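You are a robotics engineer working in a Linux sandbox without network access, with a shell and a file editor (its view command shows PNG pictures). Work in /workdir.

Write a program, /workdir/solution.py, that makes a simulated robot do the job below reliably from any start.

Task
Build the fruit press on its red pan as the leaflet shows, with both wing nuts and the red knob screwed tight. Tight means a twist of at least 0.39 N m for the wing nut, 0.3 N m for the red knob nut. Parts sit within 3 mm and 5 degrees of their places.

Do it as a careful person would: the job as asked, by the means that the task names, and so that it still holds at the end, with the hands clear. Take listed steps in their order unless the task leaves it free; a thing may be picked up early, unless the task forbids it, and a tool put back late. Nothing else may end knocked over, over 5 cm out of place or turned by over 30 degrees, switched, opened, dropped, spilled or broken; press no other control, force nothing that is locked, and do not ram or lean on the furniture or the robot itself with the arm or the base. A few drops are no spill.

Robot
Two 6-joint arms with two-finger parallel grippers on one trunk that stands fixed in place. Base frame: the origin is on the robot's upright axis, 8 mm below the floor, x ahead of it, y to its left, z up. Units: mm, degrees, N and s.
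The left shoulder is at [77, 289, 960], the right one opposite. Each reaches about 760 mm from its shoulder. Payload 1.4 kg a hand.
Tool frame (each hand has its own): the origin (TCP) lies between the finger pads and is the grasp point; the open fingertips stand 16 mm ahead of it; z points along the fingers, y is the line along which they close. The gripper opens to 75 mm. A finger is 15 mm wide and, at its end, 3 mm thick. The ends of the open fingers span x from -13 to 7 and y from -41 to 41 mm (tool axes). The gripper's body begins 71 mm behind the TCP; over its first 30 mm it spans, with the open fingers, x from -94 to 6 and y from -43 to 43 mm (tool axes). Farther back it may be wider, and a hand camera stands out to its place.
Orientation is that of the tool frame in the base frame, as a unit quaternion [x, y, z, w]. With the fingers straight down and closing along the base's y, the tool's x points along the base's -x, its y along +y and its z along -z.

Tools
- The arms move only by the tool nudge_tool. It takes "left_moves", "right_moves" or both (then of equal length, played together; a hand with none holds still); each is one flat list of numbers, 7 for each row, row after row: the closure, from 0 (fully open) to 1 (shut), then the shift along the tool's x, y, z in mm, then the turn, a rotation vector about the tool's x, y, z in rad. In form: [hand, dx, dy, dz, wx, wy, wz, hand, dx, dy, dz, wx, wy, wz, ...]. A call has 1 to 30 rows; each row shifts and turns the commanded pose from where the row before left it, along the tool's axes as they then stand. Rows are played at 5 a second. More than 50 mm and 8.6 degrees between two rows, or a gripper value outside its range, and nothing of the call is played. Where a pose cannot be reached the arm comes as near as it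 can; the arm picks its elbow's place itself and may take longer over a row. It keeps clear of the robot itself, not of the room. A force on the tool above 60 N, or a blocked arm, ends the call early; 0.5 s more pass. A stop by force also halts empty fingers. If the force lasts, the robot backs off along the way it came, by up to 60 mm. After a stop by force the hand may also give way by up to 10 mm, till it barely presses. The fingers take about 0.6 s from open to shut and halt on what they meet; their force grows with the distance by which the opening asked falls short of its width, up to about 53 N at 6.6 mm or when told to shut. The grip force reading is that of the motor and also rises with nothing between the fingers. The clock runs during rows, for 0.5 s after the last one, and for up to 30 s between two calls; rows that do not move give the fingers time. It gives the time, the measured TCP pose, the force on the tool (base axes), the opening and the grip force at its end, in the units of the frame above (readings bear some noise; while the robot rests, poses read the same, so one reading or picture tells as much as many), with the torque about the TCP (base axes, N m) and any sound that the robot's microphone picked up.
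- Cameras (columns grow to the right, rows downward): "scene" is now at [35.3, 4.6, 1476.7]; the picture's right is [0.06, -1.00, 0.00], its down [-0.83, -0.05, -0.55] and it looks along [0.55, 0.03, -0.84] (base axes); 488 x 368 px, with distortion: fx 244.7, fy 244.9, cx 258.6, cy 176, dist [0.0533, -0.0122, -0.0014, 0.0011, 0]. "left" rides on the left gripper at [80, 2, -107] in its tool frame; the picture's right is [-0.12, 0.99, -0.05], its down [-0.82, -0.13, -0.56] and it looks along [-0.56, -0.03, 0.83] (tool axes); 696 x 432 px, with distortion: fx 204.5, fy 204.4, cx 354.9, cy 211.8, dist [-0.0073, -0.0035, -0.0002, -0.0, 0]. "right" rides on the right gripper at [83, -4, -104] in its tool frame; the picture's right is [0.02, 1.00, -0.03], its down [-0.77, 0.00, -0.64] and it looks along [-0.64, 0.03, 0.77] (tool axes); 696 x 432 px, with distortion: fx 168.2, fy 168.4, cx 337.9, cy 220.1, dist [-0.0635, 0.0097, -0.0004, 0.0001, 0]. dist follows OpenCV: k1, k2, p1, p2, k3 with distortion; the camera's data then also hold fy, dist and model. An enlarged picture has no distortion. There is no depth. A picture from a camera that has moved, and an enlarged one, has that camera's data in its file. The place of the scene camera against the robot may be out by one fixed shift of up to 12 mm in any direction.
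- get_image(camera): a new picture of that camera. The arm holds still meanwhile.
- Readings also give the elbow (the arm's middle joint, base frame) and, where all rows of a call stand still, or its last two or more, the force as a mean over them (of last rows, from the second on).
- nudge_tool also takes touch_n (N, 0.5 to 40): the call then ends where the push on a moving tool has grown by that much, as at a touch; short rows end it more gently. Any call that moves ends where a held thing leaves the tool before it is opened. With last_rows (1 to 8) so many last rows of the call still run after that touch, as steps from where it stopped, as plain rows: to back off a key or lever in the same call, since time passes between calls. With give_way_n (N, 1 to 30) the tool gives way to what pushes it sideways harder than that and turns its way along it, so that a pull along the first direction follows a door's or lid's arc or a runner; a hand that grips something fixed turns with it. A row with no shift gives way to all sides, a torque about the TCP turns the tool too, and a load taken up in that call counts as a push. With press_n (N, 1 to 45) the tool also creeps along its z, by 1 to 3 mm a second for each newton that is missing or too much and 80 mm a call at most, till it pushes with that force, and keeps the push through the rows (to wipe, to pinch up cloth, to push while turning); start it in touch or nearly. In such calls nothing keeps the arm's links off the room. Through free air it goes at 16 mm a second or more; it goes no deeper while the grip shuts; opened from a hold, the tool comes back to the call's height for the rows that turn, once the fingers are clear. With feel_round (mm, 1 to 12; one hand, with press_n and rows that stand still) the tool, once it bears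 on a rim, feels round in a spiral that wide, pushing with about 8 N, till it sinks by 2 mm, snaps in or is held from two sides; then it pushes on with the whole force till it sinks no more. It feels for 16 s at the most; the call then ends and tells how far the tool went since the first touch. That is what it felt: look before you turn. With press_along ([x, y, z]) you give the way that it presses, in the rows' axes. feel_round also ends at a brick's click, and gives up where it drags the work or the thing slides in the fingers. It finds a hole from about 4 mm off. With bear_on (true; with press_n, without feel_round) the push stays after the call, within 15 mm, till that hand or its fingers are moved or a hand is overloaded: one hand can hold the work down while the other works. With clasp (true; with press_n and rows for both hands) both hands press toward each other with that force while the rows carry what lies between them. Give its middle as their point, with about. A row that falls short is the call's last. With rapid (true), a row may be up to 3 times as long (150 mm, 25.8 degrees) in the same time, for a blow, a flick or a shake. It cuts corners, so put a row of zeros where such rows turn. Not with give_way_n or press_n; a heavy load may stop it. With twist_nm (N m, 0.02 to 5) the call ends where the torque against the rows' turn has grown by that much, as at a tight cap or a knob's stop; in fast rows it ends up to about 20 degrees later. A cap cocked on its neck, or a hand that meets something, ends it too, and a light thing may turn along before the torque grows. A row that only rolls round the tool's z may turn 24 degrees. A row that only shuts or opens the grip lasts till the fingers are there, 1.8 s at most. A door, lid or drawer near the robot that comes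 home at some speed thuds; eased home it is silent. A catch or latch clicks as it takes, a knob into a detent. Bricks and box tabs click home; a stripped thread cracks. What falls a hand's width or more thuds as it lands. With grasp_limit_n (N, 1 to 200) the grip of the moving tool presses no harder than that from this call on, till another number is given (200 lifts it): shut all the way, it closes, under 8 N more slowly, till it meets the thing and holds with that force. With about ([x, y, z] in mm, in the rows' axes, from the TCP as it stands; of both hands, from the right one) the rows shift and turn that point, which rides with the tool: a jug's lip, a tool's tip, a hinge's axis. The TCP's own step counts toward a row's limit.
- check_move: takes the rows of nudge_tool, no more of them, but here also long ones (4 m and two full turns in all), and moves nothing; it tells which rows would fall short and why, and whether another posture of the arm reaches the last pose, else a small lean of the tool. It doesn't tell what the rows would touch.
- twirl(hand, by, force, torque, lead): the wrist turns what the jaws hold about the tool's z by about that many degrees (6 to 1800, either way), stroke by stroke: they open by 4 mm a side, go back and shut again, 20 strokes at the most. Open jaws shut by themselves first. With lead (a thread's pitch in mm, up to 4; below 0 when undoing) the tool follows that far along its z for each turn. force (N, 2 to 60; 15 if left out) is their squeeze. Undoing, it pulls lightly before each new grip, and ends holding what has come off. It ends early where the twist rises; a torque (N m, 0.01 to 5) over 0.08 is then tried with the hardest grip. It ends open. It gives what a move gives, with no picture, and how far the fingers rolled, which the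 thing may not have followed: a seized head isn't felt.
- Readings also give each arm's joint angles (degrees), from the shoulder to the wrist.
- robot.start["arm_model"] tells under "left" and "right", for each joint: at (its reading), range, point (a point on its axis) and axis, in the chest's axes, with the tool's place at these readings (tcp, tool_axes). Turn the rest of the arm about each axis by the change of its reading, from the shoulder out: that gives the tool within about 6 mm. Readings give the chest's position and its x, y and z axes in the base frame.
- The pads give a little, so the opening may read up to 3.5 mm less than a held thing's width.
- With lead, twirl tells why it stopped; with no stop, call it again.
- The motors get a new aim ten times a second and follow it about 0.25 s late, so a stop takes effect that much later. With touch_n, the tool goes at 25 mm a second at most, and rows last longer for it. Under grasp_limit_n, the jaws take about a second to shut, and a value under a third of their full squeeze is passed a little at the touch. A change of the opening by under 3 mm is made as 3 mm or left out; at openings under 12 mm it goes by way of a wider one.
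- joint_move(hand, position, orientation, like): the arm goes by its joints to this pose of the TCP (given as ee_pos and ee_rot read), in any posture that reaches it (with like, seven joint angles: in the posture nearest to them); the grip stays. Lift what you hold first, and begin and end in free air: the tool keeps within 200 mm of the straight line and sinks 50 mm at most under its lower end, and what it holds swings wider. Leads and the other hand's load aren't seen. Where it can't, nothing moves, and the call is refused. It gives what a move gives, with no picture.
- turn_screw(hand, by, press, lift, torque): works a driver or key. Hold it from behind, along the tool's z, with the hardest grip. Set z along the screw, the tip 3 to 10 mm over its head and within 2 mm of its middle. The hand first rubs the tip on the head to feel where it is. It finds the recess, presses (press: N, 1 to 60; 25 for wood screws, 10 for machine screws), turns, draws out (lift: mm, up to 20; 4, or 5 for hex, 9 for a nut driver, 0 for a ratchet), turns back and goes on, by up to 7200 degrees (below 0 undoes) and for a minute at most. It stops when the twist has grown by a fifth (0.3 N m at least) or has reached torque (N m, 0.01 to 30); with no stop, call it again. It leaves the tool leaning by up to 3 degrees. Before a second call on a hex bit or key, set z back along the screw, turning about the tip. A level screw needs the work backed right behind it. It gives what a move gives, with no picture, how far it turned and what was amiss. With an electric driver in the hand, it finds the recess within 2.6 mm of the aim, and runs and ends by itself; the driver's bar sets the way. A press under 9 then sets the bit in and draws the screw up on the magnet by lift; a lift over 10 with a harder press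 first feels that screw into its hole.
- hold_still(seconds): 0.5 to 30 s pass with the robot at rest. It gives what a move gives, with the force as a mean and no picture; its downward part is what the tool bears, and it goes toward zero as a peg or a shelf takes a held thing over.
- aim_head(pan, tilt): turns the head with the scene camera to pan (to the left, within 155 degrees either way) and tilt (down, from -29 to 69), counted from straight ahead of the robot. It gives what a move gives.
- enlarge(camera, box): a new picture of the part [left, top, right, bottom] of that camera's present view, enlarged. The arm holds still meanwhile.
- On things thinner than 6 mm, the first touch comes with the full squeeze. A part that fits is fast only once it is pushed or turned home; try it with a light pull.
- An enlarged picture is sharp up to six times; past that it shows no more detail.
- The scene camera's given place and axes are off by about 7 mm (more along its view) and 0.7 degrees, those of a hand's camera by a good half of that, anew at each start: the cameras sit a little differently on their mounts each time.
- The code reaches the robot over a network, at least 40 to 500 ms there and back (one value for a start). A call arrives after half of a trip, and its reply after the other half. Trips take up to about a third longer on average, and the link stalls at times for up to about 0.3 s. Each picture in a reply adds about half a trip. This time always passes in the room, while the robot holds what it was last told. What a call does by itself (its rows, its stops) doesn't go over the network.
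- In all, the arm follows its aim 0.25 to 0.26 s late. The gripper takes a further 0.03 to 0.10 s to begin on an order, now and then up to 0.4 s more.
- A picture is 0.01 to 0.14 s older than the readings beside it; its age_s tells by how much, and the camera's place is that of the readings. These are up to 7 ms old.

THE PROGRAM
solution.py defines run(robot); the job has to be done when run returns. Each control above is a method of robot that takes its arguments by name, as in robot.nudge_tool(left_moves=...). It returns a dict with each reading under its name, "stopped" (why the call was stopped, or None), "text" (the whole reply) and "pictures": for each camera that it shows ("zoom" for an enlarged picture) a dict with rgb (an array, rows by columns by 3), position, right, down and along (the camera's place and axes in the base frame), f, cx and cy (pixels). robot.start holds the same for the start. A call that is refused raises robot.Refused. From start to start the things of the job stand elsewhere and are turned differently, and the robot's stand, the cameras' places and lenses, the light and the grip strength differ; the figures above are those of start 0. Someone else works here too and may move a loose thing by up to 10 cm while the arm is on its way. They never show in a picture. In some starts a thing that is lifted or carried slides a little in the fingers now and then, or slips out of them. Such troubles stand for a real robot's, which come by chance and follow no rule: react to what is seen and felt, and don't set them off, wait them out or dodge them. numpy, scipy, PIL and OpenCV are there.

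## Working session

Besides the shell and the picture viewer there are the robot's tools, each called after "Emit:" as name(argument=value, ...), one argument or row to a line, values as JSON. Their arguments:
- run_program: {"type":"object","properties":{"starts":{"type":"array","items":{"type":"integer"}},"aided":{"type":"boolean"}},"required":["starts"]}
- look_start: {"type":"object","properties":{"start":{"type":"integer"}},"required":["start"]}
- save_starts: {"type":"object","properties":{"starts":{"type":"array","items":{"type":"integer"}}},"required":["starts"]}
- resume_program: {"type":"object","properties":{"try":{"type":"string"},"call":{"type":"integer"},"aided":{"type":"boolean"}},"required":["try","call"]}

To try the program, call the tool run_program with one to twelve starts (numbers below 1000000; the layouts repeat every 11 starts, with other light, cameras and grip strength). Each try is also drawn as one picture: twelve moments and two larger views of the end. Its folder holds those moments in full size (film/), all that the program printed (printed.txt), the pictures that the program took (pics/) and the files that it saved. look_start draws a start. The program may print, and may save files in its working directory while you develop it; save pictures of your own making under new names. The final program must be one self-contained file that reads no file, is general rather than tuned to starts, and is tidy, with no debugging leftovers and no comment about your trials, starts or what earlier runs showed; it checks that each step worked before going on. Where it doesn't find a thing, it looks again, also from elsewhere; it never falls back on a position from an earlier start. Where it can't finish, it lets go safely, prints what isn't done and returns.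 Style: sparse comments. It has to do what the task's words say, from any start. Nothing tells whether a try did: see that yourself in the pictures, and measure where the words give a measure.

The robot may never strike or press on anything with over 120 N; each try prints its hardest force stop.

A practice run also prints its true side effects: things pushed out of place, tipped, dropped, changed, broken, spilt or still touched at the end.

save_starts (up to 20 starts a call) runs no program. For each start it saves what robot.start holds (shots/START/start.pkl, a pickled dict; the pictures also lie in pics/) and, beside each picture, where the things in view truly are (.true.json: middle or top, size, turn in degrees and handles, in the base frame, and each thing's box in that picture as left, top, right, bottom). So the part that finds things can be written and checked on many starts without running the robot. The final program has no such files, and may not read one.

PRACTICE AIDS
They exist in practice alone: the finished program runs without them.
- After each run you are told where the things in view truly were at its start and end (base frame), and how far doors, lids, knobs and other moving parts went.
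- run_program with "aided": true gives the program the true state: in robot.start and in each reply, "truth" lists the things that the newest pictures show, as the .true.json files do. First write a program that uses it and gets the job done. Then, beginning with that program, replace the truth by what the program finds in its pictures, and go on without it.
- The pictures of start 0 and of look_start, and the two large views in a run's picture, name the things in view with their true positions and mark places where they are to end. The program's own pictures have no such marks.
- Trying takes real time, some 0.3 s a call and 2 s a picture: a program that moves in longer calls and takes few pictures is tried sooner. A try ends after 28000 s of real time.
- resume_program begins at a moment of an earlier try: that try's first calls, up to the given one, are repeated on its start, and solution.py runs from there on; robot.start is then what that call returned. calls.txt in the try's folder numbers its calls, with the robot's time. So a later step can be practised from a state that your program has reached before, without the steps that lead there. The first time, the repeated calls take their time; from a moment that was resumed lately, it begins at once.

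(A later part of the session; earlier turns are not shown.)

```bash
cd /workdir && cat src/job.py
```

```text
CAMERAS = ("scene", *SIDE)
HOVER, ATTEMPTS = 8.0, 9
THREAD = {"nut": 5.0, "knob": 5.0}
FEEL = {"knob": (13, 10.3)}
ON_ROD, UNGUIDED = ("long sleeve", "short sleeve", "nut", "knob"), ("plate",)
TOPPLED = pose(r=rot_x(np.radians([-6.5, 6.5])))


class Eyes:
    """Everything that is found out by looking."""

    def __init__(self, rig, world):
        self.rig, self.world = rig, world
        self.bench = box_around(rig, "scene", self.space([[230, -600], [850, 600]]), 6)

    def space(self, area):
        return np.vstack([oblong(*np.ravel(area, "F"), self.world.table + z) for z in (0, 90)])

    def overview(self):
        return mosaic(self.rig, *self.bench, 950)

    def survey(self):
        rig, world = self.rig, self.world
        world.things.clear()
        shots, scene = tour(rig), self.overview()
        world.clutter = calibrate(rig, shots, scene)
        for arm, _, _, view in shots:
            tool = view.pose @ inv(arm.mount)
            view.blocks = jaws(tool, arm.width) + [(arm.palm, tool)]
        views = [scene] + [view for _, _, _, view in shots]
        world.find_plinth(views)
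        for view in views:
            view.blocks.append((PLINTH, world.plinth))
        world.find_pan(scene, views)
        rig.rebase(world.level(views))
        for kinds in ALIKE[:3]:
            world.find(kinds, views, BENCH, 0.4)
        rig.rebase(world.level(views))
        for least, spare in (0.47, 5), (0.47, 90), (0.36, 25):
            for kinds in ALIKE:
                world.find(kinds, views, BENCH, least, spare)
        return views

    def blocks(self):
        return [(PLINTH, self.world.plinth)] + [block for arm in self.rig.arms.values() for block in arm.blocks()]

    def look(self, points, names=CAMERAS):
        """Enlarged views of the points from those cameras that face them."""
        rig, views, blocks = self.rig, [], self.blocks()
        for name in names:
            x, y, depth = apply(inv(rig.camera(name)), points.mean(axis=0))
            if name == "scene" or np.all(np.abs([x, y]) * rig.lens[name]["f"] < 0.6 * depth * np.array(rig.lens[name]["size"])):
                views.append(enlarged(rig, name, *box_around(rig, name, points, 6)))
                views[-1].blocks = blocks
        return views

    def anchor(self, views, far=False):
        """Follows the press if it has moved, and corrects each view so that the press fits it."""
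        world = self.world
        press, blocks, place = world.press(), world.blocks(*world.built()), world.pan.pose
        places = place @ upright([0, 0, 0], np.radians(np.arange(-45, 46, 3) if far else [0, -2, 2, -4, 4]))
        starts = [place, *hunches(press, places, views, *((3, 42, 3) if far else (1.5, 10, 2)), blocks)]
        spread = [5, 5, 0.5 if len(views) == len(CAMERAS) else 0.01, 1e-4, 1e-4, 0.05]
        fit = likeliest(press, starts, views, spread, blocks, widths=(3, 2, 1.2, 0.7)[not far:])
        separately = lambda at: [refine(press, at, [view], [0.8] * 3 + [0.004] * 3, blocks, (2.5, 1.5, 0.8, 0.5), view.pose)
                                 for view in views]
        if fit.quality > 0.35 - 0.03 * world.doubt("pan", place):
            if norm(gap(fit.pose, place) * [1, 1, 1, 0, 0, 90]) > 1.6 and fit.seen > 0.3:
                world.move_press(place := fit.pose)
        elif np.median([seen.quality for seen in separately(place)]) < 0.45:
            world.letdowns.append(("pan", place))
            raise Trouble("the press is not where it was")
        for view, seen in zip(views, () if far else separately(place)):
            view.pose = place @ inv(seen.pose) @ view.pose
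        return fit

    def in_hand(self, arm, thing, views, scope):
        """Where a held part is; it can only have slid and turned between the pads."""
        frame, blocks = arm.tool() @ pose(PAD), self.world.blocks(thing)
        step = 2.5 / norm(thing.corners() - frame[:3, 3]).max()
        places = frame @ pose(r=rot_y(np.arange(-5 * scope, 5 * scope + 1) * step)) @ inv(frame) @ thing.pose
        starts = [*raised(thing.pose, [0, -2.5, -5]),
                  *hunches(thing.shape, places, views, 1.2, 4 + 6 * scope, 2 + scope, blocks, frame[:3, ::2].T)]
        return likeliest(thing.shape, starts, views, [3, 1.5, 3, 0.03, 0.06, 0.03], blocks, frame=frame)

    def standing(self, thing, views, scope=1):
        """Where a part is that should be within a few millimetres of its last place."""
        blocks, places, lean = self.world.blocks(thing), thing.variants(scope), 0.03 if tipped(thing.pose) else 0.004
        starts = [thing.pose, *hunches(thing.shape, places, views, 1.2, 5, 2, blocks)]
        return likeliest(thing.shape, starts, views, [2, 2, 0.7, lean, lean, 0.1 if len(places) > 1 else 1e-4], blocks)

    def under(self, arm, thing):
        """Where a part is that a hand is about to take; the other hand's camera helps if little of it shows."""
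        views = self.look(thing.around(10), (arm.hand, "scene"))
        fit = self.standing(thing, views)
        return fit if fit.seen > 0.6 else self.standing(thing, views + self.look(thing.around(10), [arm.other.hand]))

    def astray(self, things, arm):
        """Those of the parts that have plainly left their place."""
        views = self.look(np.vstack([thing.around(5) for thing in things]), (arm.hand, "scene"))
        fits = {thing: self.standing(thing, views) for thing in things if not self.world.doubt(thing.kind, thing.pose)}
        return [thing for thing, fit in fits.items() if fit.quality < 0.25 and fit.seen > 0.5]

    def seated(self, thing, spot, names=CAMERAS):
        """Where a part is that should have slid down to a spot on the press."""
        place, own = self.world.pan.pose @ spot, inv(self.world.pan.pose) @ thing.pose
        views = self.look(np.vstack([apply(place, thing.shape.corners) - 15 * UP, thing.corners() + 25 * UP]), names)
        self.anchor(views)
        place, own, blocks = self.world.pan.pose @ spot, self.world.pan.pose @ own, self.world.blocks(thing)
        starts = [*raised(place, np.arange(0, 11 if thing.seat else 26, 2.5)), own]
        if thing.kind == "stave":
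            starts += list(place @ TOPPLED)
        if thing.kind == "nut":
            places = (raised(place, np.arange(-1, 9, 1.5))[:, None] @ upright([0, 0, 0], turns("nut", 6))).reshape(-1, 4, 4)
            starts = [own, *places[np.argsort(-scan(thing.shape, places, views, 1.0, 1).max(axis=(1, 2)))[:6]]]
        return likeliest(thing.shape, starts, views, [0.5, 0.5, 2, 0.02, 0.02, 0.1 if thing.kind == "nut" else 0.02], blocks)

    def askew(self, staves):
        """Those of the staves that have tipped against a wall of their pocket."""
        world, found = self.world, []
        views = self.look(np.vstack([world.pan.corners(), *[thing.around(15) for thing in staves]]))
        self.anchor(views)
        for thing in staves:
            straight, *others = [refine(thing.shape, start, views, [0.5] * 3 + [0.01] * 3, world.blocks(thing))
                                 for start in world.pan.pose @ thing.seat.place @ [np.eye(4), *TOPPLED]]
            fit = max(others, key=merit)
            if merit(fit) > max(merit(straight) + 0.06, 0.28):
                thing.pose = fit.pose
                found.append(thing)
        return found


class Job:
    def __init__(self, robot):
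        self.rig, self.world = Rig(robot), World()
        self.eyes = Eyes(self.rig, self.world)
        self.move = self.grip = self.spot = self.last = None

    def target(self, height=0.0):
        return raised(self.world.pan.pose @ self.spot, height)

    def tips(self, height):
        """Where the points of the held part should be that have to find their way in."""
        two = self.move.thing.kind in ("ring", "hoop", "beam")
        return apply(self.target(height), [[-ROD, 0, 0], [ROD, 0, 0]] if two else [[0, 0, 0]])

    def holding(self):
        """Follows the held part, and tells whether the jaws still stand at its width."""
        arm = self.move.arm
        self.move.thing.pose = arm.tool() @ inv(self.grip)
        return max(self.move.grasp.width - 5, 0.5) < arm.width < self.move.grasp.width + 3.5

    def check(self, stopped=None):
        if self.move and not self.holding():
            raise Trouble(f"the {self.move.thing.kind} is not in the fingers as it should be")
        if stopped:
            raise Trouble(f"the arm was stopped ({stopped})")

    def travel(self, arm, target, insist=True):
        """Goes over everything to a pose; the other arm is parked if it is idle and bars the way."""
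        points, load, other = arm.skin(max(arm.width, 75 * (1 - arm.closure))), None, arm.other
        if self.move and self.move.arm is arm:
            load = self.move.thing
            points = np.vstack([points, apply(inv(self.grip), load.shape.skin)])
        else:
            arm.unload()
        rows = route(arm, Relief(self.world, load), other.balls(other.tool()), arm.true_pose(arm.wish), target, points)
        if rows:
            arm.goal = target
            self.check(arm.run(rows))
            if arm.adrift:
                arm.agree()
        elif insist and other.tool()[2, 3] > self.world.table + 240:
            self.travel(other, other.true_pose(mirrored(other, PARK)), False)
            self.travel(arm, target, False)
        else:
            raise Trouble("there is no clear way for the arm")

    def withdraw(self, arm, work=()):
        if norm(gap(target := lookout(arm, self.world, work), arm.tool())[:3]) > 30:
            self.travel(arm, target)
            arm.open_to(75)

    def stand_by(self):
        across = max(self.rig.arms.values(), key=lambda arm: SIDE[arm.hand] * arm.tool()[1, 3])
        with contextlib.suppress(Trouble):
            self.withdraw(across)
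        self.withdraw(across.other)
        self.withdraw(across)

    def descend(self, arm, target, height):
        """Brings the open fingers straight down to a pose."""
        arm.settle(raised(target, height), 1.5)
        free = arm.force
        arm.trim()
        self.check(arm.glide(raised(target, 3), 10))
        for _ in range(3):
            arm.trim()
            self.check(arm.glide(target, 2))
            if norm(arm.miss()) < 2.5 or norm(arm.force - free) > 7:
                break
        if norm(arm.miss()) > 6:
            raise Trouble("the fingers have met something")

    def approach(self, arm, target):
        """Goes to a pose among the loose parts, making sure on the way down that none of them has been moved."""
        near = [thing for thing in self.world.loose() if norm(thing.at[:2] - target[:2, 3]) < 260]
        overlap = max(thing.corners()[:, 2].max() for thing in near) - apply(target, arm.skin(75))[:, 2].min()
        for stop in [*drawn_in(arm, raised(target, [overlap + 12])), target][int(overlap < 0):]:
            self.travel(arm, stop)
            if arm.force[2] > 7 and arm.miss()[2] < -10:
                raise Trouble("the hand has come down on something")
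            for thing in self.eyes.astray(near, arm):
                self.last = thing, thing.pose
                raise Trouble(f"a {thing.kind} has been moved")

    def pick(self, move):
        arm, thing, grasp = move.arm, move.thing, move.grasp
        self.withdraw(arm.other, [move.source @ grasp.tool, move.target @ grasp.tool])
        self.last, self.spot, thing.pose = (thing, move.source), inv(self.world.pan.pose) @ move.target, move.source
        arm.open_to(grasp.opening)
        self.approach(arm, raised(thing.pose @ grasp.approach, headroom(thing, thing.pose @ grasp.approach)))
        fit = self.eyes.under(arm, thing)
        if fit.seen > 0.05 and fit.quality < 0.39 - 0.04 * self.world.doubt(thing.kind, thing.pose):
            raise Trouble(f"the {thing.kind} is no longer where it was")
        thing.pose = fit.pose
        self.take(move)
        overhang = self.world.plinth[0, 3] + 12 - thing.corners()[:, 0].min()
        self.check(overhang > 0 and (arm.glide(raised(arm.goal, 8), 5) or arm.glide(pose([overhang, 0, 4]) @ arm.goal, 5)))

    def take(self, move):
        """Comes down on a part and shuts the fingers; one that keeps jamming between them is kept, to be stood elsewhere."""
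        arm, thing, grasp = move.arm, move.thing, move.grasp
        self.descend(arm, thing.pose @ grasp.approach, headroom(thing, thing.pose @ grasp.approach))
        arm.open_to(0, 2)
        slip = arm.miss() @ arm.goal[:3, :3] * [1, 0, 1]
        self.move, self.grip = move, grasp.tool @ pose(-slip)
        jammed = grasp.width < arm.width < grasp.opening - 11
        if not self.holding() and not (jammed and self.world.doubt(thing.kind, thing.pose)):
            self.move = None
            arm.open_to(grasp.opening, 1)
            raise Trouble(f"the fingers have missed the {thing.kind}")

    def sight(self, anchored=True):
        """Measures how the part sits in the hand, and tells whether it has slid there."""
        arm, thing, fits = self.move.arm, self.move.thing, []
        self.check()
        for scope, least in (1, 0.38), (3, 0.25):
            views = self.eyes.look(np.vstack([thing.corners() + scope * shift for shift in [*polygon(12, -25, 4), 5 * UP]]))
            if anchored:
                self.eyes.anchor(views)
            fits.append(self.eyes.in_hand(arm, thing, views, scope))
            if merit(fit := max(fits, key=merit)) > least:
                change = gap(pose(-PAD) @ inv(self.grip) @ inv(fit.pose) @ arm.tool() @ pose(PAD), np.eye(4))
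                thing.pose, self.grip = fit.pose, inv(fit.pose) @ arm.tool()
                return norm(change * [1, 0, 1, 0, 55, 0]) > 5
        raise Trouble(f"the {thing.kind} can't be seen in the fingers")

    def sink(self, height, speed, within=15):
        """Lowers the part to a height above its target, shaking it if it hangs; tells by how much it stays above."""
        arm, tips = self.move.arm, self.tips(height)
        self.check(arm.glide(self.target(height) @ self.grip, speed))
        if -arm.miss(tips)[:, 2].min() > within:
            self.check(arm.shake(tips.mean(axis=0), 4))
        return -arm.miss(tips)[:, 2].min()

    def threaded(self, height):
        """Tells by a light push to either side whether the part is on its rod, rather than on top of it or beside it."""
        arm, goal, stands = self.move.arm, self.move.arm.goal, []
        resting = raised(goal, max(0, -arm.miss(self.tips(height))[0, 2] - 5))
        for aside in (8, -8):
            self.check(arm.glide(resting @ pose([0, aside, 0]), 4))
            stands.append(self.move.thing.at[:2] - self.target()[:2, 3])
        self.check(arm.glide(goal, 4))
        return norm(stands[0] - stands[1]) < 6 and norm(np.mean(stands, axis=0)) < 5

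    def aim(self, height, within=0.8):
        """Holds the part over its target."""
        self.move.arm.settle(self.target(height) @ self.grip, within, self.tips(height))

    def let_go(self):
        arm, thing, width = self.move.arm, self.move.thing, self.move.grasp.width
        self.move = None
        arm.open_to(ajar(max(width, arm.width)), 1)
        self.check(arm.glide(drawn_in(arm, raised(arm.goal, [headroom(thing, arm.tool()) + 2]))[0], 10))

    def reachable(self, relief, rise, drop):
        """After a slide in the fingers, how far above its target the part has to be let go."""
        (cost,), (short,) = rate(self.move.arm, relief, self.target([0]) @ self.grip, self.move.grasp.width + 3, rise, drop + 4)
        if np.isinf(cost):
            raise Trouble(f"the {self.move.thing.kind} has slid too far in the fingers")
        return short

    def put_down(self):
        """Stands the part on the table."""
        thing, slid = self.move.thing, False
        self.travel(self.move.arm, self.target(25) @ self.grip)
        with contextlib.suppress(Trouble):
            slid = self.sight(False)
        if slid:
            self.reachable(Relief(self.world, thing, self.target()), 20, 0)
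        self.aim(12, 2)
        self.sink(-2.5, 4)
        self.let_go()
        thing.pose = self.target()

    def insert(self, seat):
        """Feeds the held part into its seat, trying again a little to one side if it lands on an edge."""
        move, short = self.move, self.move.short
        depth, within = FEEL.get(seat.kind, (10, 5))
        self.travel(move.arm, self.target(seat.entry + HOVER + 6) @ self.grip)
        for probe in np.vstack([np.zeros((2, 3)), polygon(2, 0, 6)[[0, 3, 1, 4, 2, 5]]]):
            if self.sight():
                short = self.reachable(Relief(self.world, move.thing), seat.entry + HOVER, seat.drop)
                self.aim(seat.entry + HOVER, 2)
                self.sight()
            self.grip = pose(probe) @ self.grip
            self.aim(seat.entry + HOVER)
            height = seat.entry - depth if seat.kind in THREAD else max(seat.entry - depth, short)
            if self.sink(height, 4, 5) < within and (seat.kind not in ON_ROD or self.threaded(height)):
                break
            self.sink(seat.entry + HOVER, 8)
        else:
            raise Trouble(f"the {seat.kind} doesn't go in")
        end = short + HOVER if seat.kind in UNGUIDED else THREAD.get(seat.kind, short if short > 0.5 else -1.5)
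        for height in np.linspace(height, end, int(np.ceil((height - end) / 40)) + 1)[1:]:
            if self.sink(height, 10, 6) > 6:
                self.sight()
                if self.sink(height, 10, 6) > 6:
                    move.arm.relax()
                    return self.let_go()
        if seat.kind in UNGUIDED:
            self.ease_down(short)
        self.let_go()

    def ease_down(self, short):
        self.aim(short + 4, 0.6)
        self.sink(short - 0.5, 2)

    def sits(self, thing, seat, spot):
        """Looks whether a part has gone down into its seat."""
        fit = self.eyes.seated(thing, spot)
        thing.pose, doubt = fit.pose, self.world.doubt(seat.kind, fit.pose)
        return merit(fit) > 0.3 - 0.05 * doubt and self.world.proud(thing, seat) < 1.5 * THREAD.get(seat.kind, 0) + 2.7 + doubt

    def confirm(self, move, seat):
        """Makes sure that a part sits in its seat; one that nothing guides is set down anew until it is in the middle."""
        arm, thing = move.arm, move.thing
        for within in np.linspace(1.3, 2.5, 5):
            if not self.sits(thing, seat, self.spot):
                self.withdraw(arm)
                if not self.sits(thing, seat, self.spot):
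                    break
            aside = gap(thing.pose, self.target())[:3] * [1, 1, 0]
            if seat.kind not in UNGUIDED or norm(aside) < within:
                return
            thing.pose = pose(aside) @ self.target()
            grip = self.grip @ pose([0, -0.5 * aside @ (self.target() @ self.grip)[:3, 1], 0])
            arm.open_to(move.grasp.opening)
            self.travel(arm, raised(thing.pose @ grip, headroom(thing, thing.pose @ grip)))
            self.take(move._replace(grasp=move.grasp._replace(tool=grip, approach=grip)))
            self.ease_down(move.short)
            self.let_go()
        raise Trouble(f"the {seat.kind} doesn't sit in its place")

    def fill(self, planner, seat):
        """Brings a part to the seat, by way of a stop if the grasp has to be changed."""
        loose = [thing for thing in self.world.of(seat.kind) if not thing.seat]
        if not loose:
            raise Trouble(f"no {seat.kind} is to be found")
        there = [thing for thing in loose if norm((thing.at - apply(self.world.pan.pose, seat.place[:3, 3]))[:2]) < 10]
        if there and seat.kind not in UNGUIDED and self.sits(there[0], seat, seat.place):
            there[0].seat = seat
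            return
        for _ in range(ATTEMPTS):
            move, direct = planner.next_move(there or loose, seat)
            try:
                self.pick(move)
                if direct:
                    self.insert(seat)
                    break
                self.put_down()
            except Trouble:
                planner.shun(move.grasp)
                raise
        else:
            raise Trouble(f"no grasp on the {seat.kind} lets it be put in")
        self.confirm(move, seat)
        move.thing.seat, self.last = seat, None
        self.withdraw(move.arm)

    def straighten(self):
        """Pushes upright any stave that has come to lean."""
        staves = [thing for thing in self.world.of("stave") if thing.seat]
        for _ in range(ATTEMPTS):
            askew = staves and self.eyes.askew(staves)
            if not askew:
                return
            arm, start, end = prod(self.rig, self.world, askew[0])
            self.withdraw(arm.other, [start, end])
            arm.open_to(0)
            self.travel(arm, raised(start, 25))
            self.descend(arm, start, 20)
            self.check(arm.glide(end, 1.5) or arm.glide(start, 8))
            askew[0].pose = self.world.pan.pose @ askew[0].seat.place
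            self.withdraw(arm)
        raise Trouble("a stave keeps leaning")

    def free_hands(self):
        """Stands whatever is held on the table and brings both hands clear."""
        if self.move and (self.holding() or self.move.arm.width > 3):
            self.move = self.move._replace(grasp=self.move.grasp._replace(width=self.move.arm.width + 1))
            self.spot = inv(self.world.pan.pose) @ refuge(self.world, self.move, self.grip)
            self.put_down()
        self.move = None
        for arm in self.rig.arms.values():
            if arm.closure == 1 and arm.width > 1:
                arm.relax()
                arm.open_to(arm.width + 10, 1)
        self.stand_by()

    def seek(self, spots, views):
        """Looks for missing parts around the spots and then all over the table, from afar and from closer by."""
        world, arms = self.world, self.rig.arms
        for spot, side in itertools.product([*spots, *itertools.product((690, 330), (-430, -10, 410))], (0, -1, 1)):
            if not any(map(world.missing, COUNTS)):
                break
            area = (np.array(spot[:2]) + [[-210], [210]]).clip(*BENCH)
            arm = arms["left" if spot[1] > 0 else "right"]
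            if side:
                with contextlib.suppress(Trouble):
                    self.withdraw(arm.other)
                    self.travel(arm, vantage(arm, world, np.r_[area.mean(axis=0), world.table], side))
            views = views + self.eyes.look(self.eyes.space(area), [arm.hand] if side else SIDE)
            for kinds in ALIKE:
                world.find(kinds, views, area, 0.42, 10, bool(world.backdrop))
        for lying, kinds in itertools.product((bool(world.backdrop), True), ALIKE):
            world.find(kinds, views, BENCH, 0.3, 20, lying)

    def survey(self):
        """Calibrates the arms and finds all parts."""
        views = self.eyes.survey()
        self.seek([], views)
        for kind in COUNTS:
            if not self.world.of(kind):
                raise Trouble(f"no {kind} is to be found")
        self.world.tidy()
        self.world.find_flats(views[0])
        self.world.remember(views[0])

    def recover(self):
        """Frees the hands, and finds the press and every loose part anew."""
        world, eyes = self.world, self.eyes
        suspect, source = self.last or (None, None)
        if suspect:
            world.letdowns.append((suspect.kind, source))
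        self.free_hands()
        views = [eyes.overview(), *eyes.look((suspect or world.pan).around(60), SIDE)]
        views[0].blocks, views[0].fresh = eyes.blocks(), world.changes(views[0])
        eyes.anchor(views, far=True)
        lost = []
        for thing in world.loose():
            fit = eyes.standing(thing, views, 7 if thing is suspect else 1)
            sure = 0.44 + 0.06 * (fit.seen < 1) + 0.04 * world.doubt(thing.kind, fit.pose)
            if thing is suspect and fit.quality > sure and fit.seen > 0.15:
                thing.pose = fit.pose
            elif thing is suspect or (fit.quality < 0.4 and fit.seen > 0.5):
                lost.append((thing, fit))
        for thing, _ in lost:
            world.things.remove(thing)
        self.last = None
        self.seek([thing.at for thing, _ in lost], views)
        world.things += [thing for thing, fit in lost if world.missing(thing.kind) and merit(fit) > 0.2]

    def persist(self, step):
        """Tries a step again, after a new look at everything, until it works."""
        for attempt in range(ATTEMPTS):
            try:
                if attempt and self.world.backdrop:
                    self.recover()
                return step()
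            except Trouble:
                if attempt == ATTEMPTS - 1:
                    raise
```

```bash
cd /workdir && cat src/plan.py
```

```text
CELL, CORNER, CELLS = 1.5, np.array([-90.0, -750.0]), np.array([720, 1000])
MARGINS = [1.5, 3, 4.5, 7.5, 12, 18, 30, 42]
CRAMP = np.array([12, 5, 2.2, 0.7, 0])
PAD = np.array([-0.75, 0, 9.1])
LEDGE, DETOUR, GAPE, RIM_GAPE, ELBOW_ROOM = 16.0, 4.0, 16.0, 22.0, 35.0
WALL = np.array([-110, 610, 0])
TILTS, LEANS, AZIMUTHS = (np.radians(np.arange(*span)) for span in [(-30, 91, 7.5), (0, 90, 7.5), (0, 360, 5)])


class Relief:
    """The heights of everything on the table and of the wall beyond its left end, widened by each of the margins."""

    def __init__(self, world, but=None, bare=None, more=()):
        heights, ledges = (np.full(CELLS, world.table + z, np.float32) for z in (TRAY, LEDGE))
        if bare is not None:
            corners = apply(bare, but.shape.corners)
            middle, radius = cv2.minEnclosingCircle(self.cells(corners)[:, ::-1].astype(np.float32))
            for ground in heights, ledges:
                cv2.circle(ground, np.int32(middle), int(radius + 22 / CELL), corners[:, 2].min(), -1)
        for point in world.clutter[np.argsort(world.clutter[:, 2])]:
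            cv2.circle(heights, self.cells(point)[::-1], int(14 / CELL), point[2] + 4, -1)
        for shape, place in [(PLINTH, world.plinth), *world.blocks(but), *more]:
            for solid in shape.solids:
                self.stamp(heights, solid, place)
        x, y = self.cells(world.pan.home[:3, 3] + WALL)
        heights[x:, y:], self.maps = 2000, []
        for step in np.diff([0, *MARGINS]) / CELL:
            disc = norm(np.moveaxis(np.mgrid[-step:step + 1, -step:step + 1], 0, -1)) < step + 0.3
            heights = cv2.dilate(heights, disc.astype(np.uint8))
            self.maps.append(heights.ravel())
            heights = np.maximum(heights, ledges)

    @staticmethod
    def cells(points):
        return np.clip(((points[..., :2] - CORNER) / CELL + 0.5).astype(np.int32), 0, CELLS - 1)

    def stamp(self, heights, solid, place):
        cells = self.cells(apply(place, solid.corners))
        window = tuple(slice(a, b + 1) for a, b in zip(cells.min(axis=0), cells.max(axis=0)))
        planes = solid.planes @ inv(place)
        rise = np.where(np.abs(planes[:, 2]) < 1e-4, 1e-4, planes[:, 2])
        z = (0.4 - (np.moveaxis(np.mgrid[window], 0, -1) * CELL + CORNER) @ planes[:, :2].T - planes[:, 3]) / rise
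        top, bottom = z[..., rise > 0].min(axis=-1), z[..., rise < 0].max(axis=-1)
        heights[window] = np.maximum(heights[window], np.where(top > bottom, top - 0.4, 0))

    def excess(self, points, levels):
        """For each level of margin, how far each set of points must rise to be clear."""
        cells = self.cells(points) @ [CELLS[1], 1]
        return np.array([(self.maps[level][cells] - points[..., 2]).max(axis=-1) for level in levels])

    def lift(self, arm, tools, points, levels):
        """The same for tool poses, with points that ride on the tool, and with the arm."""
        placed = points @ np.swapaxes(tools[:, :3, :3], 1, 2) + tools[:, None, :3, 3]
        for_links = np.max(self.excess(arm.links(tools), [-2, -1]) + [[44], [30]], axis=0)
        return np.maximum(self.excess(placed, levels) + 1.5, for_links)


def ajar(width):
    return max(width + 6, 12.5)


def headroom(thing, tool):
    """How far the tool has to rise for its fingers to be above a part."""
    return thing.corners()[:, 2].max() - apply(tool, PAD)[2] + 20


class Grasp(NamedTuple):
    """The tool in the part's frame once the jaws have shut, and before that, as they may turn the part."""
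    tool: np.ndarray
    width: float
    approach: np.ndarray
    opening: float
    cost: float


class Hold(NamedTuple):
    """Where to pinch a part: the height of the fingertips, the width there, and the hand's azimuth in degrees."""
    low: float
    width: float
    cost: float = 0.0
    azimuth: float = 0.0
    at: tuple = (0, 0)
    twist: float = 0.0
    pivot: tuple = (0, 0)


def band_holds(radius, width, depths):
    return [Hold(low, width, cost + abs(along) / 10, flat + side, turned([radius, along, 0], np.radians(flat))[:2])
            for flat in (45, 90, 135) for side in (-90, 90) for along in (-9, 0, 9) for low, cost in depths]


def stave_holds(low, cost):
    return ([Hold(low, 11, cost + abs(x) / 8, at=(x, 0)) for x in (-7, 0, 7)] +
            [Hold(low, 11, cost + 1 + abs(twist) / 7, twist=twist) for twist in (-36, -24, -12, 12, 24, 36)] +
            [Hold(low, 31.6, cost + 0.5, 90)])


WING = (16, 0)
HOLDS = {
    "ring": band_holds(52.2, 17.6, [(4, 0)]),
    "hoop": band_holds(60.55, 2.7, [(6, 0), (8, 0.7)]),
    "stave": stave_holds(72, 0) + stave_holds(80, 1) + [Hold(84, 11, 3), Hold(84, 31.6, 3, 90), Hold(68, 31.6, 4, 90, (0, -5.5))],
    "long sleeve": [Hold(40, 17.5), Hold(47, 17.5, 0.7), Hold(32, 17.5, 4, at=(-2.5, 0))],
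    "short sleeve": [Hold(21, 17.5), Hold(28, 17.5, 0.7), Hold(21, 17.5, 4, at=(-2.5, 0))],
    "plate": [Hold(100, 20.4), Hold(106, 20.4, 1), Hold(80, 20.4, 4)],
    "beam": [Hold(70, 11), Hold(70, 11, 0, 90), Hold(5, 31.4, 1)],
    "nut": [Hold(3, 18.8, abs(skew) / 9, skew) for skew in (-17, 0, 17)] +
           [Hold(13.5, 4.1, 2.5 + abs(twist) / 16, 0, WING, twist, WING) for twist in range(-48, 49, 12)] +
           [Hold(10, 42, 3 + (skew / 11) ** 4, 90 + skew) for skew in (-24, -18, -12, 0, 12, 18, 24)],
    "handle": [Hold(2.6, 8.2, 0, azimuth, (24, 0)) for azimuth in (0, 180)],
    "knob": [Hold(5, 29.5)],
}
SPAN = {"nut": 42.0, "knob": 29.5}
# For each way in which a part may lie: its width, and where along its axis to pinch it.
WAISTS = {"stave": [(31.6, (46, 66, 83)), (11, (46, 66, 83))], "long sleeve": [(17.5, (30, 50))],
          "short sleeve": [(17.5, (21, 32))], "plate": [(20.4, (50, 80, 108))], "beam": [(14.4, (35, 50))],
          "nut": [(42, (18,))] * 2, "knob": [(29.5, (12.6,))] * 2}


def grasp_at(hold, tilt, size):
    axes = leaning(np.radians(hold.azimuth), tilt)
    pad = np.r_[hold.at, hold.low] * size + UP * 6.4 * (np.cos(tilt) + abs(np.sin(tilt)))
    tool, width, pivot = pose(pad - axes @ PAD, axes), hold.width * size, np.r_[hold.pivot, 0] * size
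    return Grasp(tool, width, upright(pivot, np.radians(hold.twist)) @ pose(-pivot) @ tool,
                 max(width + 11, 16) + 0.5 * abs(hold.twist), hold.cost + 1.5 * tilt ** 2)


def lying_holds(attitude, width, heights):
    return [Hold(max(z - 7, 1.8), width, 2 + abs(twist) / 5, azimuth, (x, y), twist)
            for x, y, z in apply(attitude, np.outer(heights, UP)) for azimuth in (-90, 90) for twist in (-36, -18, 0, 18, 36)]


def grasps(holds, shape, size, palm, attitude=np.eye(4)):
    """The grasps in which only the pads meet the part."""
    for hold, tilt in itertools.product(holds, TILTS):
        grasp = grasp_at(hold, tilt, size)
        grasp = grasp._replace(tool=inv(attitude) @ grasp.tool, approach=inv(attitude) @ grasp.approach)
        shut, wide = [min(shape.distance(apply(at, finger.skin)).min() for finger, at in jaws(tool, width))
                      for tool, width in ((grasp.tool, grasp.width), (grasp.approach, grasp.opening))]
        if shut > -0.8 and wide > 0.5 and shape.distance(apply(grasp.tool, palm.skin)).min() > 5:
            yield grasp._replace(cost=grasp.cost + 4 * max(0, -shut) + 0.7 * max(0, 3.5 - wide))


def twins(kind, shape):
    """The turns that leave a part looking the same."""
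    count = SYMMETRY.get(kind, 24)
    spins = upright([0, 0, 0], np.arange(count) * 2 * np.pi / count)
    if kind in REVERSIBLE:
        return np.vstack([spins, spins @ pose(UP * shape.corners[:, 2].max(), rot_x(np.pi))])
    return spins


def rate(arm, relief, tools, opening, rise, drop=0.0):
    """What it costs to come straight down by rise to each tool pose, and how far above it to let go."""
    cost, short = np.full(len(tools), np.inf), np.zeros(len(tools))
    margin = np.minimum(arm.margin(tools), arm.margin(raised(tools, rise)) + 3)
    usable = np.flatnonzero((margin > 3) & (tools[:, 2, 2] < 0.1) & (np.abs(tools[:, 2, 1]) < 0.3))
    points = arm.skin(opening)
    for some in np.array_split(usable, len(usable) // 100 + 1):
        lift = relief.lift(arm, tools[some], points, range(len(CRAMP))).clip(0)
        price = np.where(lift > drop, np.inf, CRAMP[:, None] + 3 * lift / (drop + 3))
        cost[some] = price.min(axis=0) + (18 - margin[some]).clip(0) ** 2 / 45
        short[some] = lift[price.argmin(axis=0), np.arange(len(some))]
    return cost, short


class Reach(NamedTuple):
    """For each of a list of grasps, the best way for an arm to hold a part at one place."""
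    cost: np.ndarray
    part: np.ndarray
    short: np.ndarray


def reach(arm, relief, places, tools, openings, rise, drop=0.0):
    tools, openings = np.array(tools), np.array(openings)
    best = Reach(np.zeros(len(tools)), np.zeros(tools.shape), np.zeros(len(tools)))
    for opening in np.unique(openings):
        some = np.flatnonzero(openings == opening)
        rated = rate(arm, relief, (places @ tools[some, None]).reshape(-1, 4, 4), opening, rise, drop)
        cost, short = np.reshape(rated, (2, len(some), -1))
        pick = np.arange(len(some)), cost.argmin(axis=1)
        best.cost[some], best.part[some], best.short[some] = cost[pick], places[pick[1]], short[pick]
    return best


class Move(NamedTuple):
    cost: float
    arm: Arm
    thing: Thing
    grasp: Grasp
    source: np.ndarray
    target: np.ndarray
    short: float


class Planner:
    """Chooses arm, grasp and part for one kind of part."""

    def __init__(self, rig, world, kind):
        self.arms, self.world = list(rig.arms.values()), world
        self.grasps = list(grasps(HOLDS[kind], world.shapes[kind], world.size, self.arms[0].palm))
        self.twins, self.waists = twins(kind, world.shapes[kind]), zip(world.attitudes(kind)[1:], WAISTS.get(kind, ()))

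    def allow_lying(self, thing):
        """Adds the grasps for a part that has fallen over."""
        size = self.world.size
        for attitude, waist in self.waists:
            holds = lying_holds(pose(attitude[:3, 3] / size, attitude[:3, :3]), *waist)
            self.grasps += grasps(holds, thing.shape, size, self.arms[0].palm, attitude)

    def picks(self, relief, place):
        """The jaws can turn a part only about the upright, and between the rails of a tray they would turn the tray too."""
        approaches, tools = np.array([g.approach for g in self.grasps]), np.array([g.tool for g in self.grasps])
        picks = {arm: reach(arm, relief, place @ self.twins, approaches, [g.opening for g in self.grasps], 35)
                 for arm in self.arms}
        racked = any(norm(gap(place, thing.home)[:3]) < 10 for thing in self.world.of("stave")
                     if thing.home[2, 3] > self.world.table + TRAY / 2)
        for arm, pick in picks.items():
            turn = (pick.part @ (tools - approaches))[:, :3, :3]
            pick.cost[:] += np.where(norm(turn[:, 2]) > 0.2, np.inf, 20 * racked * norm(turn[:, :, 1]))
            for k in np.flatnonzero(np.isfinite(pick.cost) & (place[0, 3] < STAND_FRONT + 60)):
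                q = arm.joints_for(pick.part[k] @ approaches[k])
                pick.cost[k] += 0.7 * norm(arm.way_out(q, self.grasps[k].opening, arm.berth + 4))
        return picks

    def puts(self, relief, place, entry=20.0, drop=0.0):
        return {arm: reach(arm, relief, place @ self.twins, [g.tool for g in self.grasps],
                           [ajar(g.width) for g in self.grasps], entry + 15, drop) for arm in self.arms}

    def join(self, thing, picks, puts):
        total = np.array([picks[arm].cost + puts[arm].cost + [g.cost for g in self.grasps] for arm in self.arms])
        which, k = np.unravel_index(total.argmin(), total.shape)
        arm = self.arms[which]
        return Move(total.min() + self.world.doubt(thing.kind, thing.pose), arm, thing, self.grasps[k],
                    picks[arm].part[k], puts[arm].part[k], puts[arm].short[k])

    def shun(self, grasp):
        """Makes a grasp that has failed, and those like it, dearer."""
        self.grasps = [g._replace(cost=g.cost + 2 * (norm(gap(g.approach, grasp.approach)[3:]) < 0.15)) for g in self.grasps]

    def next_move(self, things, seat):
        """The best move towards the seat, and whether it ends there or at a stop for a new grasp, as a nut's wing calls for."""
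        fallen = [thing for thing in things if tipped(thing.pose)]
        if fallen:
            self.allow_lying(fallen[0])
        puts = self.puts(Relief(self.world), self.world.pan.pose @ seat.place, seat.entry, seat.drop)
        for put in puts.values():
            put.cost[[seat.kind == "nut" and g.width < 10 for g in self.grasps]] = np.inf
        picks = {thing: self.picks(Relief(self.world, thing, thing.pose), thing.pose) for thing in things}
        best = min((self.join(thing, picks[thing], puts) for thing in things), key=lambda move: move.cost)
        cost, direct = best.cost, True
        thing = min(things, key=lambda t: min((r.cost + [g.cost for g in self.grasps]).min() for r in picks[t].values()))
        for relief, place in stops(self.world, thing) if cost > DETOUR + 3 else ():
            first = self.join(thing, picks[thing], self.puts(relief, place))
            total = first.cost + DETOUR
            if total < cost and (total := total + self.join(thing, self.picks(relief, place), puts).cost) < cost:
                best, cost, direct = first, total, False
        if np.isinf(cost) and thing in fallen:
            (cost, best), direct = self.lay_anew(thing, picks[thing], puts), False
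        if np.isinf(cost):
            raise Trouble(f"no arm can bring a {seat.kind} to its place")
        return best, direct

    def lay_anew(self, thing, picks, puts):
        """The cost and the move that lay a fallen part down so that it can next be stood up or seated."""
        options = [(np.inf, None)]
        for relief, place in stops(self.world, thing, thing.pose[:3, :3]):
            first = self.join(thing, picks, self.puts(relief, place))
            if first.cost < options[0][0]:
                foot = pose(np.r_[place[:2, 3], apply(place, thing.shape.corners)[:, 2].min()])
                again, ends = self.picks(relief, place), [puts, self.puts(relief, foot @ pose(r=rot_z(yaw_of(place))))]
                options.append((first.cost + min(self.join(thing, again, end).cost for end in ends), first))
                options.sort(key=lambda option: option[0])
        return options[0]

    def order(self, group):
        """The seats in an order that leaves room for the fingers: the reverse of taking the easiest out first."""
        world, order = self.world, []
        standing = {Thing(seat.kind, world.shapes[seat.kind], world.pan.pose @ seat.place): seat for seat in group}

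        def effort(thing):
            relief = Relief(world, more=[(other.shape, other.pose) for other in standing if other is not thing])
            puts = self.puts(relief, thing.pose, standing[thing].entry, standing[thing].drop)
            return min((r.cost + [g.cost for g in self.grasps]).min() for r in puts.values())

        while standing:
            order.insert(0, standing.pop(min(standing, key=effort)))
        return order


class Sweep(NamedTuple):
    """A stroke on a nut: the tilt of the fingers, and the azimuths between which they swing."""
    cost: float
    tilt: float
    low: float
    high: float


def turning_grasp(kind, tilt, size):
    """On a wing nut the fingers reach equally far to both sides, so that both wings can bear on them."""
    return grasp_at(Hold(4.7, 18.8, at=(13 * tilt - 6.5, 0)) if kind == "nut" else Hold(6, 29.5), tilt, size)


def turning_costs(arm, world, thing):
    """Tool poses on a nut, by tilt and azimuth, and what each costs."""
    relief, round_about = Relief(world, thing), upright((world.pan.pose @ thing.seat.place)[:3, 3], AZIMUTHS)
    tools = np.vstack([round_about @ turning_grasp(thing.kind, tilt, world.size).tool for tilt in LEANS])
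    cost = rate(arm, relief, tools, SPAN[thing.kind] * world.size + GAPE, 30)[0] + 1.5 * LEANS.repeat(len(AZIMUTHS)) ** 2
    cost[np.isinf(rate(arm, relief, tools, turning_grasp(thing.kind, 0, world.size).width, 0)[0])] = np.inf
    return tools, cost


def best_sweep(costs, counts, starts=0.0, play=0.0):
    """The best stroke of so many notches; by azimuth, starts is the cost of beginning there and play the notches lost."""
    sweeps = []
    for count in counts:
        worst = np.max([np.roll(costs, k, axis=1) for k in range(count + 1)], axis=0)
        worst += starts + 70 / np.maximum(count - play, 0.3)
        tilt, high = np.unravel_index(worst.argmin(), worst.shape)
        sweeps.append(Sweep(worst.min(), LEANS[tilt], AZIMUTHS[high] - AZIMUTHS[count], AZIMUTHS[high]))
    return min(sweeps)


def free_sweep(costs, kind):
    return best_sweep(costs, (18, 36) if kind == "nut" else (10, 14, 18, 24, 30, 36))


def firm_sweep(costs, kind, yaw):
    """A stroke for tightening; friction alone won't do for a wing nut, so its wings have to trail the fingers."""
    if kind != "nut":
        return best_sweep(costs, (6, 10))
    trail = (np.degrees(yaw - AZIMUTHS) + 15) % 180 - 15
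    return best_sweep(costs, (3, 5, 7, 10, 14), np.interp(trail, [35, 60, 90, 100], [0, 4, 30, 200]), (25 - trail).clip(0) / 5)


def rim_grasps(size):
    """Tool poses in the pan's frame that pinch the straight parts of its rim."""
    spots = [upright([0, 0, 0], k * np.pi / 2) @ pose([out * size, along * size, 3.3], rot_y(lean))
             for k, (out, half) in enumerate([(114.3, 33), (76.5, 72)] * 2) for along in (-half, half) for lean in (0, 0.1, 0.2)]
    return np.vstack([spots @ grasp_at(Hold(0, 0, 0, side), tilt, size).tool
                      for side in (-90, 90) for tilt in np.radians(np.arange(-15, 58, 3))])


def share_out(rig, world, thing):
    """Which arm holds the pan by its rim and how, and what each pose on the nut then costs the other."""
    options, tools, at = [], world.pan.pose @ rim_grasps(world.size), (world.pan.pose @ thing.seat.place)[:3, 3]
    for holder, turner in itertools.permutations(rig.arms.values()):
        cost = rate(holder, Relief(world), tools, RIM_GAPE, 35)[0] + 15 * np.abs(tools[:, 2, 1])
        cost -= norm((tools @ [0, 0, -100, 1])[:, :2] - at[:2]) / 40
        turning, effort = turning_costs(turner, world, thing)
        usable = np.isfinite(effort)
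        while np.isfinite(cost.min()) and usable.any():
            k, total = cost.argmin(), effort.copy()
            balls = holder.balls(tools[k])
            room = np.minimum(turner.room(turning[usable], balls), turner.room(raised(turning[usable], 30), balls))
            total[usable] += np.where(room < ELBOW_ROOM, np.inf, (2 - room / ELBOW_ROOM).clip(0) * 2)
            total = total.reshape(len(LEANS), -1)
            firm = np.mean([firm_sweep(total, thing.kind, yaw).cost for yaw in turns(thing.kind, 15)])
            options.append((cost[k] + free_sweep(total, thing.kind).cost + firm, holder, inv(world.pan.pose) @ tools[k], total))
            cost[norm((tools - tools[k]) @ [0, 0, -100, 1]) < 15] = np.inf
    if not np.isfinite(min([option[0] for option in options], default=np.inf)):
        raise Trouble(f"the arms can't both hold the pan and turn the {thing.kind}")
    return min(options, key=lambda option: option[0])[1:]


def stops(world, thing, axes=np.eye(3)):
    """Free places, well apart and near the pan, where a part could be left; each with the relief to judge it by."""
    corners, lying = thing.shape.corners @ axes.T, tipped(axes)
    attitude = pose(-np.r_[corners[:, :2].mean(axis=0) * lying, corners[:, 2].min()], axes)
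    radius = norm(apply(attitude, thing.shape.corners)[:, :2]).max()
    footprint = np.vstack([polygon(r, 0, 16) for r in np.linspace(0, radius, 5)])
    spots = np.vstack([world.flats, world.clearings]) if radius < 30 or lying else world.clearings[:3 if radius < 60 else 2]
    spots = spots[np.argsort(norm(spots - world.pan.at * [0.8, 0.3, 1]))]
    crowded = Relief(world, thing).excess((spots * [1, 1, 0] + UP * (world.table + LEDGE + 1))[:, None] + footprint, [6])[0] > 0
    chosen = []
    for spot in spots[~crowded] if lying or thing.kind != "beam" else ():
        if len(chosen) < 7 and all(norm(spot - other) > 70 for other in chosen):
            chosen.append(spot)
            relief = Relief(world, thing, pose(spot) @ attitude)
            for yaw in turns(thing.kind, 30 if lying else 22.5, lying):
                yield relief, upright(spot, yaw) @ attitude


def refuge(world, move, grip):
    """Where to leave a held part: at a free place or else where it was found, and upright if the arm can hold it so."""
    thing, grips = move.thing, [grip, move.grasp.tool]
    options = [(np.inf, move.source, move.grasp.tool)]
    for relief, place in itertools.chain(stops(world, thing), [(Relief(world, thing, thing.home), thing.home)]):
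        best = reach(move.arm, relief, place @ twins(thing.kind, thing.shape), grips, [ajar(move.grasp.width)] * 2, 35, 3)
        options += zip(best.cost + [0, 12] + 5 * (place is thing.home), best.part, grips)
        if best.cost[0] < 3:
            break
    _, level, tool = min(options, key=lambda option: option[0])
    place = level @ tool @ inv(grip)
    return raised(place, apply(level, thing.shape.corners)[:, 2].min() - apply(place, thing.shape.corners)[:, 2].min())


def prod(rig, world, thing):
    """Which arm pushes a leaning stave upright with its shut fingertips, and from which tool pose to which."""
    top = thing.shape.corners[:, 2].max() * UP
    there = apply(world.pan.pose @ thing.seat.place, top)
    way = unit((there - apply(thing.pose, top)) * [1, 1, 0])
    axes = np.vstack([leaning(AZIMUTHS[::2], tilt) for tilt in TILTS[2:-3]])
    fingers = np.vstack([apply(at, shape.skin) for shape, at in jaws(pose(-PAD), 0)]) @ np.swapaxes(axes, 1, 2)
    low = fingers[..., 2].min(axis=1)
    tip, ahead = [np.where(fingers[..., 2] < low[:, None] + depth, fingers @ way, -np.inf).max(axis=1) for depth in (4, 8)]
    middle = there - np.outer(ahead + 7, way) - np.outer(low + 8, UP)
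    ends = np.vstack([pose(middle + aside * np.cross(UP, way), axes) @ pose(-PAD) for aside in (0, -11, 11)])
    starts, reliefs, arms = pose(-14 * way) @ ends, [Relief(world), Relief(world, thing)], list(rig.arms.values())
    costs = np.add.outer([0, 2, 2], ahead - tip).ravel() + [
        sum(rate(arm, relief, tools, 0, 25)[0] for relief, tools in zip(reliefs, (starts, ends))) for arm in arms]
    if np.isinf(costs.min()):
        raise Trouble("no arm can reach the stave that leans")
    which, k = np.unravel_index(costs.argmin(), costs.shape)
    return arms[which], starts[k], ends[k]


def drawn_in(arm, tools):
    """The nearest poses that the arm can reach."""
    q = arm.posture(tools)[0]
    q += np.outer((JOINT_LOW[2] + arm.offset[2] - q[:, 2]).clip(0), [0, -0.5, 1, -0.5, 0, 0])
    return arm.base @ fk(arm.hand, q.clip(JOINT_LOW + arm.offset, JOINT_HIGH + arm.offset))


def route(arm, relief, balls, start, end, points):
    """Rows that go up from one tool pose, over everything, and down to another, if there is a way."""
    for level, aside in (5, 0), (4, 0), (3, 0), (3, 30), (3, -30), (2, 0), (2, 30), (2, -30):
        if rows := arch(arm, relief, balls, start, end, points, level, aside):
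            return rows
    return None


def arch(arm, relief, balls, start, end, points, level, aside):
    columns, heights = [], np.arange(0, 330, 15)
    for tool in start, end:
        stack = drawn_in(arm, pose(np.outer(np.interp(heights, [30, 90], [0, aside]), [0, 1, 0])) @ raised(tool, heights))
        tight, free = relief.lift(arm, stack, points, [0, level])
        blocked = (tight > 0) & (norm(stack[:, :2, 3] - tool[:2, 3]) > 1.5)
        stack = stack[:np.argmax(np.r_[False, blocked[1:], True])]
        columns.append([stack[:k + 1] for k in np.flatnonzero(free[:len(stack)] < -1.5 * level)[::-1][::2]])
    detours = [(a, b, bow) for a, b in itertools.product(*columns) for bow in (0, 0.15, 0.3, 0.5)]
    along = np.linspace(0, 1, 45)[:, None]
    for up, down, bow in sorted(detours, key=lambda d: len(d[0]) + len(d[1]) + 20 * d[2]):
        hump = np.array([0, -bow, bow / 3, 0, 0, 0])
        path = lambda a, b, s: a + s * (b - a) + 4 * s * (1 - s) * hump
        tools = arm.base @ fk(arm.hand, path(arm.posture(up[-1])[0], arm.posture(down[-1])[0], along))
        room = arm.room(np.vstack([up, tools, down]), balls)
        if (relief.lift(arm, tools, points, [level]).max() < -1.5 * level and
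                room.min() > min(ELBOW_ROOM, room[0], room[-len(down)]) - 8):
            up, down = [np.array([arm.joints_for(tool) for tool in column]) for column in ([start, *up[1:]], [end, *down[1:]])]
            return arm.through(up) + arm.rows(functools.partial(path, up[-1], down[-1])) + arm.through(down[::-1])
    return None


def facing(arm, world, spots, azimuths, point):
    """Tool poses at the spots, and how badly the hand's camera sees the point from each."""
    tools = np.vstack([pose(spot, leaning(azimuths, tilt)) for spot in spots for tilt in np.radians([35, 43, 51, 59])])
    seen = unit((inv(tools) @ np.r_[point, 1])[:, :3] - arm.mount[:3, 3])
    cramped = Relief(world).lift(arm, tools, arm.skin(75)[::9], [6])[0] > -10
    return tools, norm(seen - unit([-0.35, 0, 1])) + (10 - arm.margin(tools)).clip(0) + 20 * cramped


def lookout(arm, world, work=()):
    """A tool pose to one side, above everything, with a view of the press and clear of the other arm's way between two poses."""
    spots = [[x, np.clip(world.pan.at[1] - SIDE[arm.hand] * aside, -600, 600), world.table + 310]
             for x in (240, 290, 340) for aside in range(380, 700, 60)]
    tools, cost = facing(arm, world, spots, SIDE[arm.hand] * np.radians(np.arange(10, 90, 8)), world.pan.at + 90 * UP)
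    cost += norm(tools[:, :3, 3] - world.pan.at) / 300
    if len(work):
        other = arm.other
        ends = other.posture(drawn_in(other, raised(np.array(work), 150)))[0]
        for tool in [work[0], *other.base @ fk(other.hand, np.linspace(*ends, 4))]:
            cost += (2 * ELBOW_ROOM - arm.room(tools, other.balls(tool))).clip(0) / 20
    return tools[cost.argmin()]


def vantage(arm, world, point, side):
    """A tool pose above everything, with a closer view of a point from one side."""
    x, y, _ = point - base_of(arm.hand)
    azimuths = np.arctan2(y, x) + side * np.linspace(0.2, 0.9, 6)
    spots = [np.maximum(point - turned([back, 0, -290], azimuths[3]), [200, -600, 0]) for back in range(0, 400, 50)]
    tools, cost = facing(arm, world, spots, azimuths, point)
    return tools[cost.argmin()]


class Seat(NamedTuple):
    """Where a part belongs in the pan's frame, how far above that it enters, and from how high it may be let go."""
    kind: str
    place: np.ndarray
    entry: float
    drop: float


def seats(size):
    def seat(kind, x, z, top, drop, turn=0.0, yaw=0.0):
        return Seat(kind, upright([0, 0, 0], turn) @ upright([x * size, 0, z * size], yaw), (top - z) * size, drop)

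    return [[seat("ring", 0, 0, ROD_TOP, 6)],
            [seat("stave", 52.2, 3, 16.3, 6, k * np.pi / 4, np.pi / 2) for k in range(8)],
            [seat("long sleeve", x, 10.6, ROD_TOP, 45) for x in (-ROD, ROD)],
            [seat("hoop", 0, 71.9, ROD_TOP, 23)],
            [seat("plate", 0, 0, 96, 3)],
            [seat("short sleeve", x, 89, ROD_TOP, 10) for x in (-ROD, ROD)],
            [seat("beam", 0, 132.4, ROD_TOP, 3)],
            [seat("nut", x, 146.4, ROD_TOP, 2) for x in (-ROD, ROD)],
            [seat("handle", 0, 200.7, 224.4, 2)],
            [seat("knob", 0, 213.1, 224.4, 2)]]
```

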